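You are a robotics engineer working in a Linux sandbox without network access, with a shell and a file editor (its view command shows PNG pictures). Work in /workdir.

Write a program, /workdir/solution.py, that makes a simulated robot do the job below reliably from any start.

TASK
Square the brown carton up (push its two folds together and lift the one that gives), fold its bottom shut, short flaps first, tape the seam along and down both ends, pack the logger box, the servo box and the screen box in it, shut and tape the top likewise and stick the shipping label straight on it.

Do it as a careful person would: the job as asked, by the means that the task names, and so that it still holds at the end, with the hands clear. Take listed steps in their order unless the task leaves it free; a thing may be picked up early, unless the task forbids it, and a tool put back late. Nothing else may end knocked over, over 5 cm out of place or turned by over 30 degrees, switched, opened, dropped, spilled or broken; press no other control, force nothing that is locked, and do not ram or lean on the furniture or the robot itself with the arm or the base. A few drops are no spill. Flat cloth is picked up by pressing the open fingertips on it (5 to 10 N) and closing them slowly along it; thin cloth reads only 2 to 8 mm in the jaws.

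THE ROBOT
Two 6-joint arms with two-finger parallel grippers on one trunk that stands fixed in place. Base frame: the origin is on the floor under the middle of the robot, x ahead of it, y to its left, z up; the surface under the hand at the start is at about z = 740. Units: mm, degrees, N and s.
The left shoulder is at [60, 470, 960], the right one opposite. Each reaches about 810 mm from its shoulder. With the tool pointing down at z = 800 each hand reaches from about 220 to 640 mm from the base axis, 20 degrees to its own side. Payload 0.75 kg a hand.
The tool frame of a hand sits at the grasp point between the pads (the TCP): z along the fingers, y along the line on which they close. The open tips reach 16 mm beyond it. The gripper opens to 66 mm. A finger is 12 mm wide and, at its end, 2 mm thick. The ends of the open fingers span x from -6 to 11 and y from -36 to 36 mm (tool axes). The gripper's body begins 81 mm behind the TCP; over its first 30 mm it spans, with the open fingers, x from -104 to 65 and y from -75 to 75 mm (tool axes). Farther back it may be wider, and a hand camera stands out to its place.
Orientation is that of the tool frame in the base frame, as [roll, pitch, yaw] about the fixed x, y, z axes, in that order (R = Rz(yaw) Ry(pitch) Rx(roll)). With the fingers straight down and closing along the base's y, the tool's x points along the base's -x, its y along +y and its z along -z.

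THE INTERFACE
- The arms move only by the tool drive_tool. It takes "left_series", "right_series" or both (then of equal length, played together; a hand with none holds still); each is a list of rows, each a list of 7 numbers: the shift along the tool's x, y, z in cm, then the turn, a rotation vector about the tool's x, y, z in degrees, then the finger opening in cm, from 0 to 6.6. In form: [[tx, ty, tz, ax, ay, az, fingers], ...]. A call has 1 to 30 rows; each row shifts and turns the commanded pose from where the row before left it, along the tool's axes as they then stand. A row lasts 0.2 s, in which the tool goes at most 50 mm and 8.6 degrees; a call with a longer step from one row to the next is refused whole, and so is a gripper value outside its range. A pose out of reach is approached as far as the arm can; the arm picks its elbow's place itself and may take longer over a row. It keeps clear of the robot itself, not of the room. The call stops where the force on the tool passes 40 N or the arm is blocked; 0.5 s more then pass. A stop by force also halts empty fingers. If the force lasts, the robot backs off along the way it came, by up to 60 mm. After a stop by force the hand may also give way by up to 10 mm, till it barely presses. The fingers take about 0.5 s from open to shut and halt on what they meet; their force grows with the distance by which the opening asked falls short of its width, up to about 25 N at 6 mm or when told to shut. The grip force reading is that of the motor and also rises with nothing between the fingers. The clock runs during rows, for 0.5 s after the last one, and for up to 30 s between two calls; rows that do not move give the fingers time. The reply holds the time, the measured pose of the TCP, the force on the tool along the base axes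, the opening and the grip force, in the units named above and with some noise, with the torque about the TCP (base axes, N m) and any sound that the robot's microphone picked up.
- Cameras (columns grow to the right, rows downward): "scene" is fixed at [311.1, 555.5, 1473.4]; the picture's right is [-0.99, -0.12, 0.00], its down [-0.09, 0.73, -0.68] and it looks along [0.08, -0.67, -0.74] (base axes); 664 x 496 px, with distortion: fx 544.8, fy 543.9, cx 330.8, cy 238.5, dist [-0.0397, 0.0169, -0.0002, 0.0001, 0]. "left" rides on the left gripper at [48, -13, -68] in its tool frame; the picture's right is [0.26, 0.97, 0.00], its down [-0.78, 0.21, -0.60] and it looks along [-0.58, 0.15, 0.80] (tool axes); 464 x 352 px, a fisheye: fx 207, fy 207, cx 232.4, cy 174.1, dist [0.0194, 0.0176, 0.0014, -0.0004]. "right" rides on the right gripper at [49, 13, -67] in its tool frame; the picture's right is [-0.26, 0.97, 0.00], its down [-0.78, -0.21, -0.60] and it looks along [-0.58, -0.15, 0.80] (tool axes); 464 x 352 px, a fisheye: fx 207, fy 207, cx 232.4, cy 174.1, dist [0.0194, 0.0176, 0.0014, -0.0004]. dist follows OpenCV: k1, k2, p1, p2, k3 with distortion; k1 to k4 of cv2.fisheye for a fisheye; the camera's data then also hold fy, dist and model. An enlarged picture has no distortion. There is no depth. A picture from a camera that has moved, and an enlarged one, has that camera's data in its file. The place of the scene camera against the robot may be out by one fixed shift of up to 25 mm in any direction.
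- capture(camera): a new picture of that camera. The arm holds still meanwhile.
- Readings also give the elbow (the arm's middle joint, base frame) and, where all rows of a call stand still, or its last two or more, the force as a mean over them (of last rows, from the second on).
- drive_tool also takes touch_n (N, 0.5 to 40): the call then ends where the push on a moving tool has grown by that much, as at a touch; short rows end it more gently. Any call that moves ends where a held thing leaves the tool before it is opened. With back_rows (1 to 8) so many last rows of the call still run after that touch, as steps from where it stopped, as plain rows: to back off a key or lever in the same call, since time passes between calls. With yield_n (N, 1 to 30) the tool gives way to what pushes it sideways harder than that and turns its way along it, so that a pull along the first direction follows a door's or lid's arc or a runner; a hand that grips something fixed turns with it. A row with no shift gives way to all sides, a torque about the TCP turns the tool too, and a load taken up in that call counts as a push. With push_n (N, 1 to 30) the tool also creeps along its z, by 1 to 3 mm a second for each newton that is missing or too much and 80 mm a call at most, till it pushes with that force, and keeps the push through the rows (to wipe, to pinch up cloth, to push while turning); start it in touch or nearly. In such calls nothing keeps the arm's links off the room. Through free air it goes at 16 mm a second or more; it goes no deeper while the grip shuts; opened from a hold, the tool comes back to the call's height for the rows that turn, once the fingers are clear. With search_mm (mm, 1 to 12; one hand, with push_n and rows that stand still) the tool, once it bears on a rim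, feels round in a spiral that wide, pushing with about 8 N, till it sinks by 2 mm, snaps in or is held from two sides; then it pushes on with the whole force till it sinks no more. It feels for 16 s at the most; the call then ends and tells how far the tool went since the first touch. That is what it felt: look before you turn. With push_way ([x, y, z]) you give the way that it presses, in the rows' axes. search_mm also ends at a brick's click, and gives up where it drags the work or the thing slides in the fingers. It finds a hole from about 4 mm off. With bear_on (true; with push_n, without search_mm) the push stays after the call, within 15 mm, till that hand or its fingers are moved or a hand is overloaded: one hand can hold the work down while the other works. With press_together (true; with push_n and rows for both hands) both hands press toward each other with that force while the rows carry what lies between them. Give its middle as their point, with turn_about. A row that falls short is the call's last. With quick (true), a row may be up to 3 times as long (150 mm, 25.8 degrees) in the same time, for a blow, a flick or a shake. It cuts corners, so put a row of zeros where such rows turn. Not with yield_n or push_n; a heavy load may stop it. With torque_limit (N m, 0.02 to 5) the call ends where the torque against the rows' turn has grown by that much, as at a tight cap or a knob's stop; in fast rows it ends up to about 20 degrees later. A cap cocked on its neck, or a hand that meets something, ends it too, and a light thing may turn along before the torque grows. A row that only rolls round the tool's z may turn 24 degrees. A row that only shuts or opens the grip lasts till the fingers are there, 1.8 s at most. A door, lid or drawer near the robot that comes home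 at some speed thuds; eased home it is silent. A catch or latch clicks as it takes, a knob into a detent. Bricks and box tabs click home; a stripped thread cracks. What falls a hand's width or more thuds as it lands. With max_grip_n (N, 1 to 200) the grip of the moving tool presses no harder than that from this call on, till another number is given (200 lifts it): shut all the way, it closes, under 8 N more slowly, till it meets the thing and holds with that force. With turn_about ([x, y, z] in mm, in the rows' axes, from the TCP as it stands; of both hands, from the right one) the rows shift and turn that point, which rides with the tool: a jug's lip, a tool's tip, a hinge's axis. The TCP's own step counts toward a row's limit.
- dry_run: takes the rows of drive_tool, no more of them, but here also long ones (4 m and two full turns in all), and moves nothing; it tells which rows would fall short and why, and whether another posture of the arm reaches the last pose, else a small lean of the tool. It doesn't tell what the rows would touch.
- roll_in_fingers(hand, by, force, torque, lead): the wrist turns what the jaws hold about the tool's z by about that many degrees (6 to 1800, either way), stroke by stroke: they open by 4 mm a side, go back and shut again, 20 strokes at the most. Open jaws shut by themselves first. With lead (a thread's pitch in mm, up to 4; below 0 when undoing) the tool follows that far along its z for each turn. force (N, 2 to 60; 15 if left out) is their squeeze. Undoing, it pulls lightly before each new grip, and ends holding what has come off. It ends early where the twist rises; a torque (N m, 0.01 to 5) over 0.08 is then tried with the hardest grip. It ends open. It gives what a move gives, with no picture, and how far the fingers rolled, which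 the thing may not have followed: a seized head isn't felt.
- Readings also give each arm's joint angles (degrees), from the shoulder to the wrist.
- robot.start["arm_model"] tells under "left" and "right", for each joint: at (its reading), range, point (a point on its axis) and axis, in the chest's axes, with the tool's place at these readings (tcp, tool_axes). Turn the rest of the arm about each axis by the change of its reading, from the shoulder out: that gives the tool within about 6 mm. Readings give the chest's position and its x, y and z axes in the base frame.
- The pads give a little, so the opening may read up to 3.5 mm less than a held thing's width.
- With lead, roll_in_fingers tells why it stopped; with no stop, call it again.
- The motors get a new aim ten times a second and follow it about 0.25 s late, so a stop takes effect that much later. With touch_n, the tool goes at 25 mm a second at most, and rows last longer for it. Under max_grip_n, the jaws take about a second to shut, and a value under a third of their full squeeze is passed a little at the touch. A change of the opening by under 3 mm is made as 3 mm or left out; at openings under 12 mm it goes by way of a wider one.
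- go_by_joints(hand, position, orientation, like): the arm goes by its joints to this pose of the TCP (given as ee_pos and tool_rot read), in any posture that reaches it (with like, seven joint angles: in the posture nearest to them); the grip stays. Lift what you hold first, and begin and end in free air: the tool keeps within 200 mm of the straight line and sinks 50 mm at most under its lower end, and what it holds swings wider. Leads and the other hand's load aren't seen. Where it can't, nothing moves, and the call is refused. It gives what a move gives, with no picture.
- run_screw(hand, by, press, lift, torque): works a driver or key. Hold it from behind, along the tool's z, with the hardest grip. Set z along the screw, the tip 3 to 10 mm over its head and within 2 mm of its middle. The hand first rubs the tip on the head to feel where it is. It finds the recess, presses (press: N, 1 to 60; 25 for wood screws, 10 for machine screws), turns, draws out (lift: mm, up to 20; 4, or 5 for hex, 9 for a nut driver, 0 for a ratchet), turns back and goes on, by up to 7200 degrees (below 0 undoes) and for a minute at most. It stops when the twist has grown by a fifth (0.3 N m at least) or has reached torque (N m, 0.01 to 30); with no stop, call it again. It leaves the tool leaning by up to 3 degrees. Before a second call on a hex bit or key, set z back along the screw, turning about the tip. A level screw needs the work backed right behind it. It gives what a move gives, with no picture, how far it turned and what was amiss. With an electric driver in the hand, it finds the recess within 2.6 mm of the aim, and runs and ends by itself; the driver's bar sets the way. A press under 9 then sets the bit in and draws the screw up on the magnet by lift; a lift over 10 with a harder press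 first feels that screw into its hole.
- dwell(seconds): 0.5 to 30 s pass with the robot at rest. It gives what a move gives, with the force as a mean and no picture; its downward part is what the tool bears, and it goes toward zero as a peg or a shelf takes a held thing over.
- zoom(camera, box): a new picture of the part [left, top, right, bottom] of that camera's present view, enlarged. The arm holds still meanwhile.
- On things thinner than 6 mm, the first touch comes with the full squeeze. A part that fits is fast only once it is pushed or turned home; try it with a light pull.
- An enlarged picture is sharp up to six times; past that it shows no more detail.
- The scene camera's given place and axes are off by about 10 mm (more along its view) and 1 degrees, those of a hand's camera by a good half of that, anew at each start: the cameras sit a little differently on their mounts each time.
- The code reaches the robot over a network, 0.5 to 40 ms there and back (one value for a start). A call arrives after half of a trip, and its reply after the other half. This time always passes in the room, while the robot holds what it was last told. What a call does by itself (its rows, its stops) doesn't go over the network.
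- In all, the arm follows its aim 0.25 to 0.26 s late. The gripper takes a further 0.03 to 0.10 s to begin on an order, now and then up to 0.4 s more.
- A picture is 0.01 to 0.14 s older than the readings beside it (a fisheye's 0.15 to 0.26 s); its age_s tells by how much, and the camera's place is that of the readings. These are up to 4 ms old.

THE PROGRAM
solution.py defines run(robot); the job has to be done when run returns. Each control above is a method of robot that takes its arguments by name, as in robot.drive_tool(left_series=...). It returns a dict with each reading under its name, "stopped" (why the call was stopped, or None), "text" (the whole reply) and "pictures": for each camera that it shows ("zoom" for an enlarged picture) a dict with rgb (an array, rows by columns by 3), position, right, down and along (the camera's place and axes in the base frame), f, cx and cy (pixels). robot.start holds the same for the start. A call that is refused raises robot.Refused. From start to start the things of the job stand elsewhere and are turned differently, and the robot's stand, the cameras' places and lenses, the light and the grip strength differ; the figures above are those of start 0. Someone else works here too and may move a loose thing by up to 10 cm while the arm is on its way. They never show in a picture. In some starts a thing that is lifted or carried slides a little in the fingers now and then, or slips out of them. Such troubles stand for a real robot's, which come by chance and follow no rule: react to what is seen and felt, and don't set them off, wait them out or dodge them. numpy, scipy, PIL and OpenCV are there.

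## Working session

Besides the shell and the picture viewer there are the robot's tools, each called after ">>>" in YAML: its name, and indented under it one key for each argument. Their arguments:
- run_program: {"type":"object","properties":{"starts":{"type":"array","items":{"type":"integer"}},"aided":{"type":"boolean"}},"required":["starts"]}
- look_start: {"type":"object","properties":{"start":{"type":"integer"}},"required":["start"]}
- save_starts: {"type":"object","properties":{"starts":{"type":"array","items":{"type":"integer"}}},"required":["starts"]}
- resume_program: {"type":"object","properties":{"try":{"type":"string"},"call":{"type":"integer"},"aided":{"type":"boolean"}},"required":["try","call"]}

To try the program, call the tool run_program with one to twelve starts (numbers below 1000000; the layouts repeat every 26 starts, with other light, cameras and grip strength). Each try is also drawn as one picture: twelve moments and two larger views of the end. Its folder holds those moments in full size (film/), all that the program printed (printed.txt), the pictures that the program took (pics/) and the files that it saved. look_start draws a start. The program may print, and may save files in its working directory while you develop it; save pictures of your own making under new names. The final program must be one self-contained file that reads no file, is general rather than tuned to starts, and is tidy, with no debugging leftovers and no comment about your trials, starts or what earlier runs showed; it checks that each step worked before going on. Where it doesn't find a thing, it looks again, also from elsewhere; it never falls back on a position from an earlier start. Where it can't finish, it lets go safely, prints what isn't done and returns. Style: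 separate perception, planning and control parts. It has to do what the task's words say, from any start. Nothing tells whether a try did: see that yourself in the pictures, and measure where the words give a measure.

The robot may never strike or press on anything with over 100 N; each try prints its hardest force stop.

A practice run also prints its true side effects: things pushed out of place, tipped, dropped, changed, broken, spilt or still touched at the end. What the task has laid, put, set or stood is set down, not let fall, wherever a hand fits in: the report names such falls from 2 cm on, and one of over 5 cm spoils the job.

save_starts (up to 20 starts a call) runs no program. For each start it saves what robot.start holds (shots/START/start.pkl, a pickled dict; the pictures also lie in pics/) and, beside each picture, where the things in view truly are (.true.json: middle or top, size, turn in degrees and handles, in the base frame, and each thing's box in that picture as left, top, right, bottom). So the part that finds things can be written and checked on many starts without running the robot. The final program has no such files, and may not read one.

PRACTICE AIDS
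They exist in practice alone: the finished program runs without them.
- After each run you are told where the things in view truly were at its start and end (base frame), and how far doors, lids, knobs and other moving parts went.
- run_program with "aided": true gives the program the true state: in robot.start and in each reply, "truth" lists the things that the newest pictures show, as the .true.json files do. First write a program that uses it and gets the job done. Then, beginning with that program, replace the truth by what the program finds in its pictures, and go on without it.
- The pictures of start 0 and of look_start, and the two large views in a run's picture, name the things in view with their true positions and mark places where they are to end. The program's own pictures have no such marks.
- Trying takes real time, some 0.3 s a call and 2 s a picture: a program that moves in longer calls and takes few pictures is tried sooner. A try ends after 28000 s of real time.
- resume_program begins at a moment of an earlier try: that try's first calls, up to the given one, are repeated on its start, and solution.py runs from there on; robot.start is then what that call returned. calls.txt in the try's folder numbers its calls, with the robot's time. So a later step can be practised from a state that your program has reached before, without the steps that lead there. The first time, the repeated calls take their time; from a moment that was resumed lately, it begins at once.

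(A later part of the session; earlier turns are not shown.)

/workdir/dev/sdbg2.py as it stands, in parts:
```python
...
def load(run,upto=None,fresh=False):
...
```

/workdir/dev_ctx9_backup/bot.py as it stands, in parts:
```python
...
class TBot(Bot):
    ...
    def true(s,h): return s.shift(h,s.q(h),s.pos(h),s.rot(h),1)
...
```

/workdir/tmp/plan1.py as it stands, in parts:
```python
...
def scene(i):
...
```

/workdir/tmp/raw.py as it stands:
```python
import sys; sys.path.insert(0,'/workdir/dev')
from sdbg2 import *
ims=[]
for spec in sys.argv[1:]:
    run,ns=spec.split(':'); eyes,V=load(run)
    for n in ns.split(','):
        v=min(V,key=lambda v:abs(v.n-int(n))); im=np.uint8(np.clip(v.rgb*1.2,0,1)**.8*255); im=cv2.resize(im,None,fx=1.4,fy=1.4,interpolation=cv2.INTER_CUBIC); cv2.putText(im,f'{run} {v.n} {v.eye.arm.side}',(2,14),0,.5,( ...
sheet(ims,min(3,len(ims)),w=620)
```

```bash
cd /workdir && cat dev/sdbg2.py; cat dev/sdbg.py; cat mont.py; python tmp/raw.py 113_start63:119,121,181
```

```text
from har import *
from sdbg import draw, sheet, classes
def load(run,upto=None,fresh=False):
    d=glob.glob(f'/workdir/runs/{run}')[0]; eyes=pickle.load(open(d+'/eyes.pkl','rb')) if os.path.exists(d+'/eyes.pkl') else pickle.load(open(sorted(glob.glob(d+'/state_*.pkl'))[0],'rb'))['eyes']; out=[]
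    if fresh:
        for e in eyes.values(): e.shift=np.zeros(6); e.arm.errors=np.zeros(11); e.gain=np.ones(3)
    with open(d+'/views.pkl','rb') as f:
        while True:
            try: r=pickle.load(f)
            except EOFError: break
            if upto and r['n']>upto: break
            e=eyes[r['side']]; e.arm.q,e.arm.gap=r['q'],r['gap']; v=View(e,cv2.imdecode(r['raw'],1),r['other']); v.n,v.truth,v.things=r['n'],r['truth'],{n:Thing(*t) for n,t in r['things'].items()}; out.append(v)
    return eyes,out
from see import *
import pickle
np.set_printoptions(precision=2,suppress=True,linewidth=200)
def draw(v,things,reach=3,k=2):
    im=cv2.resize((np.clip(v.rgb*1.2,0,1)**.8*255*(.6+.4*v.free[...,None])).astype(np.uint8),None,fx=k,fy=k,interpolation=cv2.INTER_CUBIC)
    parts=[t.blocks() for t in things]; c,f,h=(np.concatenate([p[i] for p in parts]) for i in range(3)); names=np.concatenate([p[3] for p in parts])
    b,pl,uv,out=outline(v,c,f,h,names)
    if len(b):
        off,good=edges(v,names[b],uv,out,reach)
        for u,o,g in zip(uv,off,good): cv2.circle(im,((u+.5)*k-.5).round().astype(int),1,(255,0,255) if not g else (0,255,255) if abs(o)<1 else (255,255,0),-1)
    return im
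def sheet(ims,cols,path='/workdir/tmp/m.png',w=None):
    if w: ims=[cv2.resize(i,(w,w*i.shape[0]//i.shape[1]),interpolation=cv2.INTER_AREA) for i in ims]
    ims=list(ims)+[ims[0]*0]*(-len(ims)%cols); cv2.imwrite(path,np.vstack([np.hstack(ims[i:i+cols]) for i in range(0,len(ims),cols)])[...,::-1])
BOXES={'logger box':((120,55,40),'teal'),'servo box':((75,50,34),'blue'),'screen box':((80,50,30),'white')}
def true_things(T):
    a=vec(*T['brown carton back wall']['pivot'])-vec(*T['brown carton left wall']['centre'])
    out=[Thing(lying_carton,[*T['brown carton']['centre'][:2],atand(a[1],a[0]),2],[50,50,20,.3])]
    for n,(size,k) in BOXES.items():
        t=T[n]; out.append(Thing(partial(box_shape,size,k),[*t['centre'][:2],t['yaw']+90*(t['size'][1]>t['size'][0])],[50,50,20]))
    return out
def load_set(st):
    D=pickle.load(open(f'/workdir/runs/007_start{st}/calib.pkl','rb')); views=[]; eyes={}
    for h in SIDES:
        d=[x for x in D['data'] if x['h']==h]; arm=Arm(h,d[0]['r']); e=eyes[h]=Eye(arm,d[0]['pic']); e.balance([x['pic']['rgb'] for x in d[:6]])
        for x in d: arm.read(x['r']); views.append(View(e,x['pic']['rgb']))
    return D['truth'],eyes,views
PAL=dict(mat=(0,90,0),dark=(40,40,40),card=(200,150,90),teal=(0,255,255),blue=(0,0,255),white=(255,255,255),roll=(255,120,0),red=(255,0,0))
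def classes(v):
    im=np.full(v.rgb.shape,110,np.uint8)
    for k,c in PAL.items():
        if k in v.masks: im[v.masks[k]]=c
    return np.hstack([(np.clip(v.rgb*1.2,0,1)*255).astype(np.uint8),im])
import sys
from PIL import Image, ImageDraw
# usage: mont.py out cols width files...
out,cols,w=sys.argv[1],int(sys.argv[2]),int(sys.argv[3]); fs=sys.argv[4:]
ims=[Image.open(f).convert('RGB') for f in fs]
ims=[im.resize((w,int(im.height*w/im.width)),Image.LANCZOS) for im in ims]
h=max(im.height for im in ims)
W=Image.new('RGB',(w*cols,h*((len(ims)+cols-1)//cols)))
for k,im in enumerate(ims):
    ImageDraw.Draw(im).text((4,4),fs[k].split('/')[-1],fill=(255,0,255))
    W.paste(im,(k%cols*w,k//cols*h))
W.save(out)
```

View /workdir/tmp/m.png

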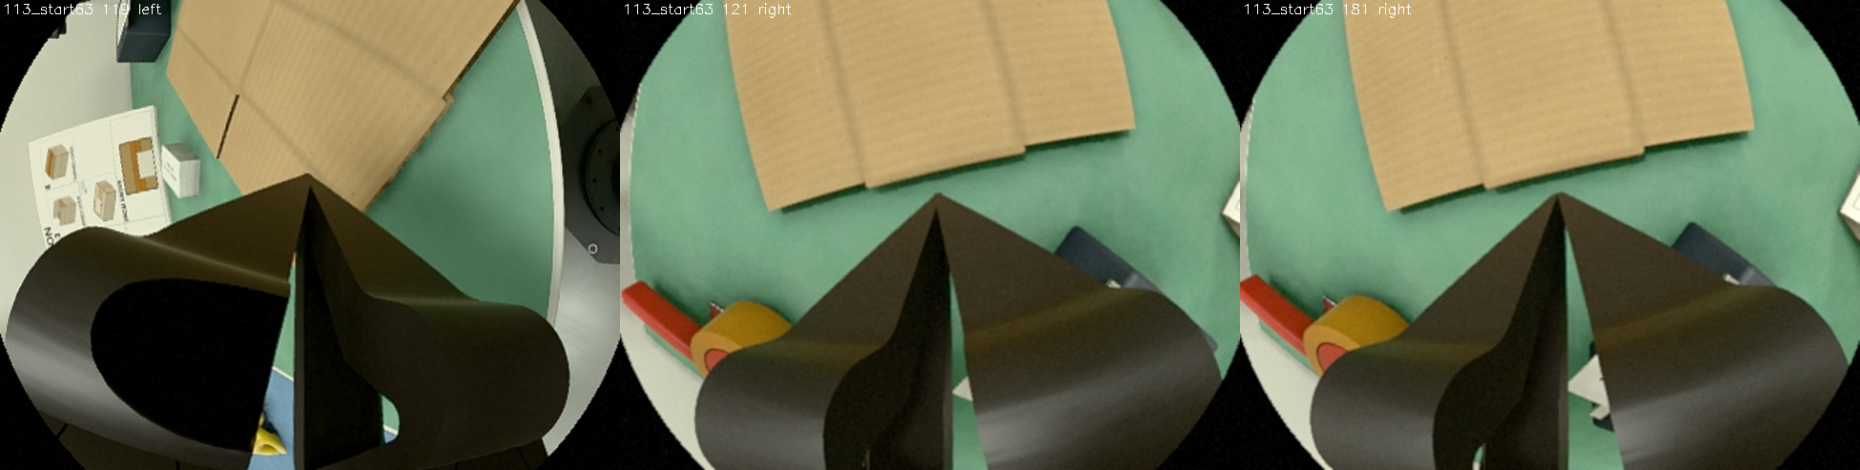

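```bash
cd /workdir && python mont.py tmp/m.png 3 660 runs/113_start63/film/06_175s.png runs/113_start63/film/09_338s.png shots/11/pics/*scene.png; ls shots/11/pics; python - <<'E'
import json,glob
for f in glob.glob('/workdir/shots/11/pics/*scene.true.json'):
    d=json.load(open(f))
    for t in (d if isinstance(d,list) else d['things']):
        if 'carton' not in t['name']: print({k:v for k,v in t.items() if k in('name','centre','size','yaw','top')})
E
cat runs/113_start63/printed.txt | tail -20 | cut -c1-300
```

```text
000_left.json
000_left.png
000_left.true.json
000_right.json
000_right.png
000_right.true.json
000_scene.json
000_scene.png
000_scene.true.json
{'name': 'logger box', 'centre': [448.0, 79.0, 760.0], 'size': [55.0, 120.0, 40.0], 'yaw': -79.0}
{'name': 'servo box', 'centre': [322.0, 131.0, 757.0], 'size': [50.0, 75.0, 34.0], 'yaw': -38.0}
{'name': 'screen box', 'centre': [634.0, -120.0, 755.0], 'size': [80.0, 50.0, 30.0], 'yaw': 149.0}
{'name': 'shipping label', 'centre': [669.0, -407.0, 815.0], 'size': [76.0, 114.0, 0.0], 'yaw': -95.0}
{'name': 'red tape gun', 'centre': [442.0, -580.0, 769.0], 'size': [307.0, 125.0, 58.0], 'yaw': 2.0}
FAILED making room: the flat carton does not come to the middle | 415 calls 528s sim 409s real
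```

View /workdir/tmp/m.png

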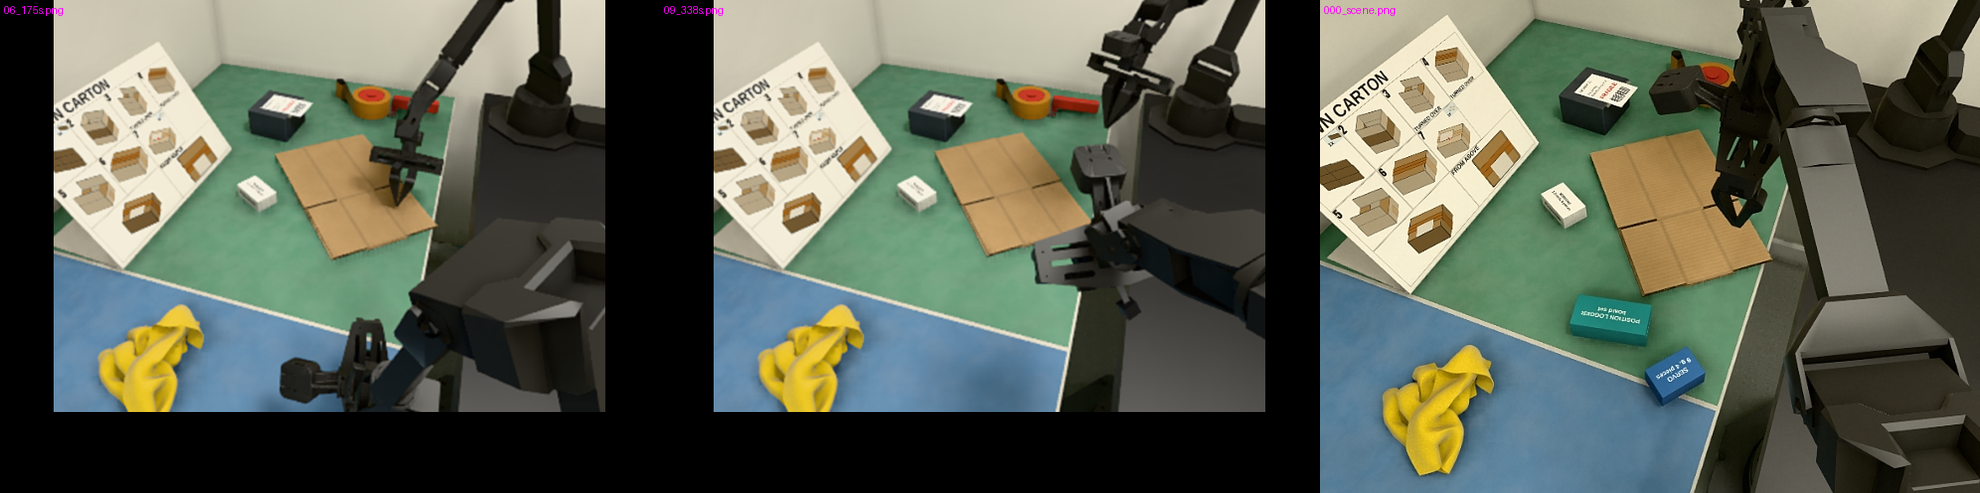

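```bash
cd /workdir; cat tmp/plan1.py; cat tmp/fake2.py
```

```text
"""offline check of staging/slide plans on all layouts from truth"""
import sys,json,glob,time; sys.path.insert(0,'/workdir/dev')
from har import *
def scene(i):
    t={}
    for f in glob.glob(f'/workdir/shots/{i}/pics/*.true.json'):
        for k in json.load(open(f))['things']: t[k['name']]=k
    S=Scene(); g=lambda n:vec(*t['brown carton '+n]['centre'][:2])
    u=unit(g('back wall')-g('left wall')); S['carton'].state=vec(*(g('back wall')-150*u),atand(u[1],u[0]),2.5); S.known.add('carton')
    for n in ('label','tape gun',*BOXES):
        k=t.get(TN.get(n,n))
        if k: S[n].state=vec(*k['centre'][:2],k['yaw']+(90 if n=='label' or (n in BOXES and k['size'][1]>k['size'][0]) else 0)); S.known.add(n)
    if 'tape gun' not in S.known: S['tape gun'].state=vec(*{8:(573,-479,0)}.get(i,(540,-480,0))); S.known.add('tape gun')
    return S
if __name__=='__main__':
  for i in map(int,sys.argv[1:]) if sys.argv[1:] else range(26):
    S=scene(i); t0=time.time(); out=[]
    box=lambda n:S[n].shape(S[n].state)[0][0]
    foot=lambda n:np.c_[box(n).at(corners(BOXES[n][0]/2)),np.zeros(30)]
    bare=lambda p: not((p[:,0]>465)&(p[:,1]>255)&(p[:,1]<475)).any()
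    def stage(names,res):
        while names:
            carton=S.blocks(*(n for n in S.things if n!='carton'))
            n,w=next(((n,w) for n,w in((n,plan_staging(n,box(n),S.blocks(n,'carton'),carton,res,bare)) for n in names) if w),(None,None))
            if not w:
                n,w=next(((n,w) for n,w in((n,plan_push(n,box(n),S.blocks(n),bare)) for n in names) if w),(None,None))
                if not w or len(out)>8: out.append(f'STUCK{names}'); break
                e=w[2]; d=e.minus(box(n)); S[n].state=vec(*e.p[:2],atand(e.R[1,0],e.R[0,0])); out.append(f"PUSH {n[:3]}:{w[0][0]}t{np.degrees(np.arccos(-w[1][0].R[2,2])):.0f}{f0(d[[0,1,5]])}r{posture(w[0],w[1])[0]:.0f}")
                if plan_packing(n,box(n),desk(833),S.blocks(n,'carton')): names.remove(n)
                continue
            out.append(f"{n[:3]}:{w.side[0]}t{np.degrees(np.arccos(-w.rise[1].R[2,2])):.0f}l{np.degrees(np.arcsin(w.rise[1].R[2,1])):.0f}y{wrap(atand(w.rise[1].R[1,1],w.rise[1].R[0,1])-90-S[n].state[2],180):.0f}r{w.room:.0f}h{max(fk(w.side,q).p[2] for q in w.swing)-w.descent[1].p[2]:.0f}{f0(w.end.p[:2])}"); names.remove(n); S[n].state=vec(*w.end.p[:2],atand(w.end.R[1,0],w.end.R[0,0]))
    start=stand(S['carton'].state); g,end=plan_slide(start,ROOM[1:]+S.blocks('carton',*BOXES)); res=WORK+[(p@Pose((35,0,0)),vec(270,125,100)) for p in slide_way(start,end)]
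    stage([n for n in BOXES if clearance(foot(n),res)<3],res)
    way=slide_way(start,end)
    out.append(f"| v{g['right'].at(0,0,16)[1]:.0f} "+' '.join(f"r{posture(s,[p@g[s] for p in way])[0]:.0f}c{path_room(s,[p@g[s] for p in way],S.blocks('carton'),0):.0f}" for s in SIDES)+' |')
    S['carton'].state[:3]=(324,80,-90)
    stage([n for n in BOXES if clearance(foot(n),WORK)<0 or not plan_packing(n,box(n),desk(833),S.blocks(n,'carton'))],WORK)
    out.append('sq %.0f'%path_room('right',[FLAT@fold_tips('right',14,0)],S.blocks('carton'),0))
    out.append(''.join((w.side[0] if (w:=plan_packing(n,box(n),desk(833),S.blocks(n,'carton'))) else '-') for n in BOXES))
    print(i,*out,f'{time.time()-t0:.0f}s',flush=True)
"""ideal robot: geometry check of the whole job on the layouts"""
import sys,pickle; sys.path.insert(0,'/workdir/tmp')
from plan1 import *
class R:
    class Refused(Exception): pass
class Fake(Job):
    def __init__(s,i):
        r=R(); r.start=pickle.load(open(f'/workdir/shots/{i}/start.pkl','rb')); super().__init__(r); s.scene=scene(i); s.rec={}; s.skip=set()
        s.scene.bare=lambda p: not((p[:,0]>465)&(p[:,1]>255)&(p[:,1]<475)).any(); s.scene.track=lambda *a,**k:True
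        s.reply={'text':'snap'}; s.tag=''; s.n=0
        for h in SIDES: s[h].q=ik(h,Pose((300, SIGN[h] * 400, 1000), DOWN), NATURAL); s[h].settle(); s[h].force=np.zeros(3)
    def log(s,*a): pass
    show=flaps=compare=in_hand=peek=zoom=label_truth=keep=save=log
    def see_gun(s): s.held['right']=[(*s.gun.at(point), radius) for point, radius in (((38, 9, 0), 60), (ROLLER, 28), ((-135, -17, 0), 25))]
    def look(s,h): return None
    def see_label(s,f): return np.zeros(5)
    def call(s,*a,**k): pass
    def still_there(s,*a,**k): return True
    def tape_seen(s): super_=s.look_from('right', s.opening().at(0, -80, -20), 60, 330, 42); return 50,227,50
    def note(s,what,v,lim):
        k=(s.tag,what)
        if v<lim: s.rec[k]=min(v,s.rec.get(k,99))
        if v<lim and os.environ.get('V','?') in s.tag+'/'+what: print(s.tag,what,round(v),f0(s.g.p),f1(s.g.R[:,2]),f1(s.g.R[:,0]),f0(s.qq))
    def check(s,h,goal,q,by):
        s.g,s.qq=goal,q; a=s[h]; pts=np.vstack([hand_points(goal,a.grip),balls(h,q)[len(HAND_BALLS)-1:]])
        if a.load[0]>.3:
            G=goal@s.gun; pts=np.vstack([pts,np.c_[G.at(np.array([(38+30*cosd(t),7.5+30*sind(t),0) for t in range(0,360,45)]+[ROLLER-X*10])),np.full(9,27)]])
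        for n,t in s.scene.things.items():
            if n in s.scene.known and n!='carton' and n not in s.skip: s.note(h[0]+':'+n[:3],clearance(pts,[b[:2] for b in t.shape(t.state)]),12)
        s.note(h[0]+':base',clearance(pts,ROOM[1:]),10)
        s.note(h[0]+':wall',clearance(pts,[(Pose((0,s.scene['tape gun'].state[1]-190-300,1000)),vec(1500,300,1000))]),15)
        s.note(h[0]+':joint',min(*(q-LIMITS[0]),*((LIMITS[1]-q)*(1,3,1,1,1,1)),2*(q[2]-20)),12)
        if not by: s.note(h[0]+':sing',abs(q[4]),12)
        s.note(h[0]+':body',norm(goal.at(20,43,-127)-vec(58,488*SIGN[h],914))-194,10)
    def jump(s,h,goal,near=None):
        a=s[h]; a.q=ik(h,goal,near); a.settle(); s.check(h,goal,a.q,1); return True
    def play(s,plan,options):
        for h,rows in plan.items():
            a=s[h]
            for r in rows[1::2]: s.check(h,r[0],r[1],0)
            a.goal,a.aim,a.lead,a.sent=rows[-1]; a.q=ik(h,a.goal,a.aim,None); a.gap=(22 if a.load[0]>.3 else 50) if a.grip==0 else a.grip
        return True
    def watch_carton(s,*a):
        c=s.scene['carton']; target = c.blocks()[0].mean(0)
        s.note('views',sum(len(s.look_from(h,target,-SIGN[h]*65,380,45)) for h in SIDES),2); return True
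for n,skip in dict(carry_box=0,push_box=0,take_gun='tape gun',tape='tape gun',return_gun='tape gun',take_label='label',stick_label='label',slide='',push_folds='',quarter_turn='',fold_flaps='',carry='',shut_long_flaps='').items():
    def mk(n,skip):
        def f(s,*a,**k):
            old=s.tag; s.skip={skip if skip!=0 else a[0]}; s.tag=f'{s.at}{n}'; r=getattr(Job,n)(s,*a,**k); s.tag=old; return r
        return f
    setattr(Fake,n,mk(n,skip))
for i in map(int,sys.argv[1:]) if sys.argv[1:] else range(26):
    d=Fake(i); msg=''
    for d.at,(n,f) in enumerate(d.steps()):
        if d.at==0: continue
        d.tag=str(d.at)
        try: f()
        except Failed as e: msg=f'FAILED {n}: {e}'; 'V' in os.environ and traceback.print_exc(); break
    print(i,*[f'{t}/{w}={v:.0f}' for (t,w),v in d.rec.items()],msg,flush=True)
```

```bash
cd /workdir && tmp/L 73 "folding the short" 50 190; sed -n 120,135p runs/113_start63/calls.txt | cut -c1-200
```

```text
[298] ===== folding the short bottom flaps
[304]   see carton [327.7 0.4 0.8 89.4 -1.3 -0.3 -1.1 -0.4] share 0.73 u-88.9/0.00 th89.4 bot 0 0 0 0
[311] 85 | L [249 92 983] e[2 1 0 1 0 1] F[-6 10 1] g66 | R [252 -93 983] e[2 -1 0 -0 0 -1] F[-6 -12 -1] g66
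[311]    true u-88.6/0.00 th88.5 bot 0 36 0 36
[315] 63 | L [244 67 949] e[-2 -1 1 -0 -0 1] F[2 1 8] g66 | R [246 -68 948] e[-3 1 0 -0 0 -1] F[2 -2 7] g66
[315]    true u-88.5/0.00 th89.2 bot 0 80 0 78
[316] 60 | L [245 65 936] e[-0 0 -1 0 -0 1] F[1 1 8] g66 | R [247 -66 936] e[-0 0 -0 0 0 -1] F[3 -1 8] g66
[316]    true u-88.6/-0.00 th89 bot 0 94 0 94
[319] 56 | L [246 59 931] e[-2 -1 3 -1 -0 -0] F[-6 7 7] g39 | R [247 -61 930] e[-2 1 2 1 -0 0] F[-4 -4 5] g40
[319]    true u-88.6/-0.00 th87.4 bot 9 90 0 90
[322] 52 | L [262 58 916] e[2 1 -1 -0 -0 -0] F[-8 9 5] g8 | R [264 -60 915] e[2 -2 -2 1 0 0] F[-9 -12 5] g9
[322]    true u-88.4/0.00 th87.4 bot 39 94 0 94
[334] held | L [321 26 1017] e[2 1 15 0 -1 -0] F[-3 3 32] g61 | R [264 -59 912] e[2 -1 -6 0 0 -0] F[-1 0 1] g9
[334]    true u-84.9/-0.01 th88.9 bot 18 77 -0 84
[342] ironed | L [348 28 947] e[2 2 2 1 1 2] F[-1 6 8] g64 | R [268 -197 1037] e[-1 1 0 0 0 0] F[-0 0 -0] g56
[342]    true u-85.1/-0.00 th87.4 bot 90 90 -0 90
[358]   see carton [327.7 0.4 0.8 89.4 48 80 0 80] share 0.23 u-85.5/-0.00 th87.6 bot 51 85 -0 89
[380] FAILED folding the short bottom flaps: the carton is not to be found
120 157.5 s dwell
121 157.5 s capture
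122 159.4 s drive_tool
123 160.5 s drive_tool
124 161.7 s drive_tool
125 162.8 s drive_tool
126 164.4 s drive_tool
127 165.5 s drive_tool
128 167.2 s drive_tool
129 168.8 s drive_tool
130 175.4 s drive_tool
131 176.5 s drive_tool
132 177.7 s drive_tool
133 179.8 s drive_tool
134 182.4 s go_by_joints
135 183.5 s dwell
```

```bash
cd /workdir && grep -v SAVED runs/113_start73/log.txt | awk '/folding the short/{f=1} f' | cut -c1-220 | tail -22; ls runs/113_start73/film; python tmp/raw.py 113_start73:348,352,356; cp tmp/m.png tmp/m1.png; python mont.py tmp/m2.png 3 620 runs/113_start73/film/09* runs/113_start73/film/10* runs/113_start73/film/11*; python mont.py tmp/m.png 1 1860 tmp/m1.png tmp/m2.png
```

```text
[298 400s] ===== folding the short bottom flaps
[298 400s] enter left 37 [33.7 0.4 104.6 47.1 87.4 127.9]
[299 402s] enter right 35 [33.2 1.5 103.3 46.7 88.8 126.9]
[304 407s]   see carton [327.7 0.4 0.8 89.4 -1.3 -0.3 -1.1 -0.4] share 0.73 c[328.0 2.0 861.4] fw[253 1 861] u-88.9/0.00 vz-1.00 th89.4 bot 0 0 0 0 top 0 0 - -0
[311 414s] 85 | L [249 92 983] e[2 1 0 1 0 1] F[-6 10 1] g66 | R [252 -93 983] e[2 -1 0 -0 0 -1] F[-6 -12 -1] g66
[311 414s]    true c[326.6 0.1 861.8] fw[252 0 861] u-88.6/0.00 vz-1.00 th88.5 bot 0 36 0 36 top 1 0 - -0
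[315 418s] 63 | L [244 67 949] e[-2 -1 1 -0 -0 1] F[2 1 8] g66 | R [246 -68 948] e[-3 1 0 -0 0 -1] F[2 -2 7] g66
[315 418s]    true c[320.8 0.9 862.9] fw[246 0 861] u-88.5/0.00 vz-1.00 th89.2 bot 0 80 0 78 top 3 0 - -0
[316 418s] 60 | L [245 65 936] e[-0 0 -1 0 -0 1] F[1 1 8] g66 | R [247 -66 936] e[-0 0 -0 0 0 -1] F[3 -1 8] g66
[316 418s]    true c[321.9 0.7 862.0] fw[247 0 861] u-88.6/-0.00 vz-1.00 th89.0 bot 0 94 0 94 top 4 0 - -0
[319 422s] 56 | L [246 59 931] e[-2 -1 3 -1 -0 -0] F[-6 7 7] g39 | R [247 -61 930] e[-2 1 2 1 -0 0] F[-4 -4 5] g40
[319 422s]    true c[325.7 -1.4 861.3] fw[251 0 861] u-88.6/-0.00 vz-1.00 th87.4 bot 9 90 0 90 top 2 0 - -0
[322 426s] 52 | L [262 58 916] e[2 1 -1 -0 -0 -0] F[-8 9 5] g8 | R [264 -60 915] e[2 -2 -2 1 0 0] F[-9 -12 5] g9
[322 426s]    true c[329.2 -1.0 861.1] fw[254 0 861] u-88.4/0.00 vz-1.00 th87.4 bot 39 94 0 94 top -2 0 - -0
[326 435s] enter left 50 [77.3 -3.3 113.0 -71.4 71.9 14.3]
[334 446s] held | L [321 26 1017] e[2 1 15 0 -1 -0] F[-3 3 32] g61 | R [264 -59 912] e[2 -1 -6 0 0 -0] F[-1 0 1] g9
[334 446s]    true c[337.1 111.9 861.8] fw[262 107 862] u-84.9/-0.01 vz-1.00 th88.9 bot 18 77 -0 84 top -3 0 4 -
[342 456s] ironed | L [348 28 947] e[2 2 2 1 1 2] F[-1 6 8] g64 | R [268 -197 1037] e[-1 1 0 0 0 0] F[-0 0 -0] g56
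[342 456s]    true c[311.9 108.2 863.2] fw[237 105 859] u-85.1/-0.00 vz-1.00 th87.4 bot 90 90 -0 90 top 12 0 -0 -
[358 491s]   see carton [327.7 0.4 0.8 89.4 48.0 80.0 0.0 80.0] share 0.23 c[338.0 110.1 861.2] fw[263 107 861] u-85.5/-0.00 vz-1.00 th87.6 bot 51 85 -0 89 top 1 0 - -0
[380 512s] FAILED folding the short bottom flaps: the carton is not to be found
00_0s.png
01_24s.png
02_48s.png
03_70s.png
04_104s.png
05_132s.png
06_171s.png
07_214s.png
08_266s.png
09_350s.png
10_431s.png
11_512s.png
```

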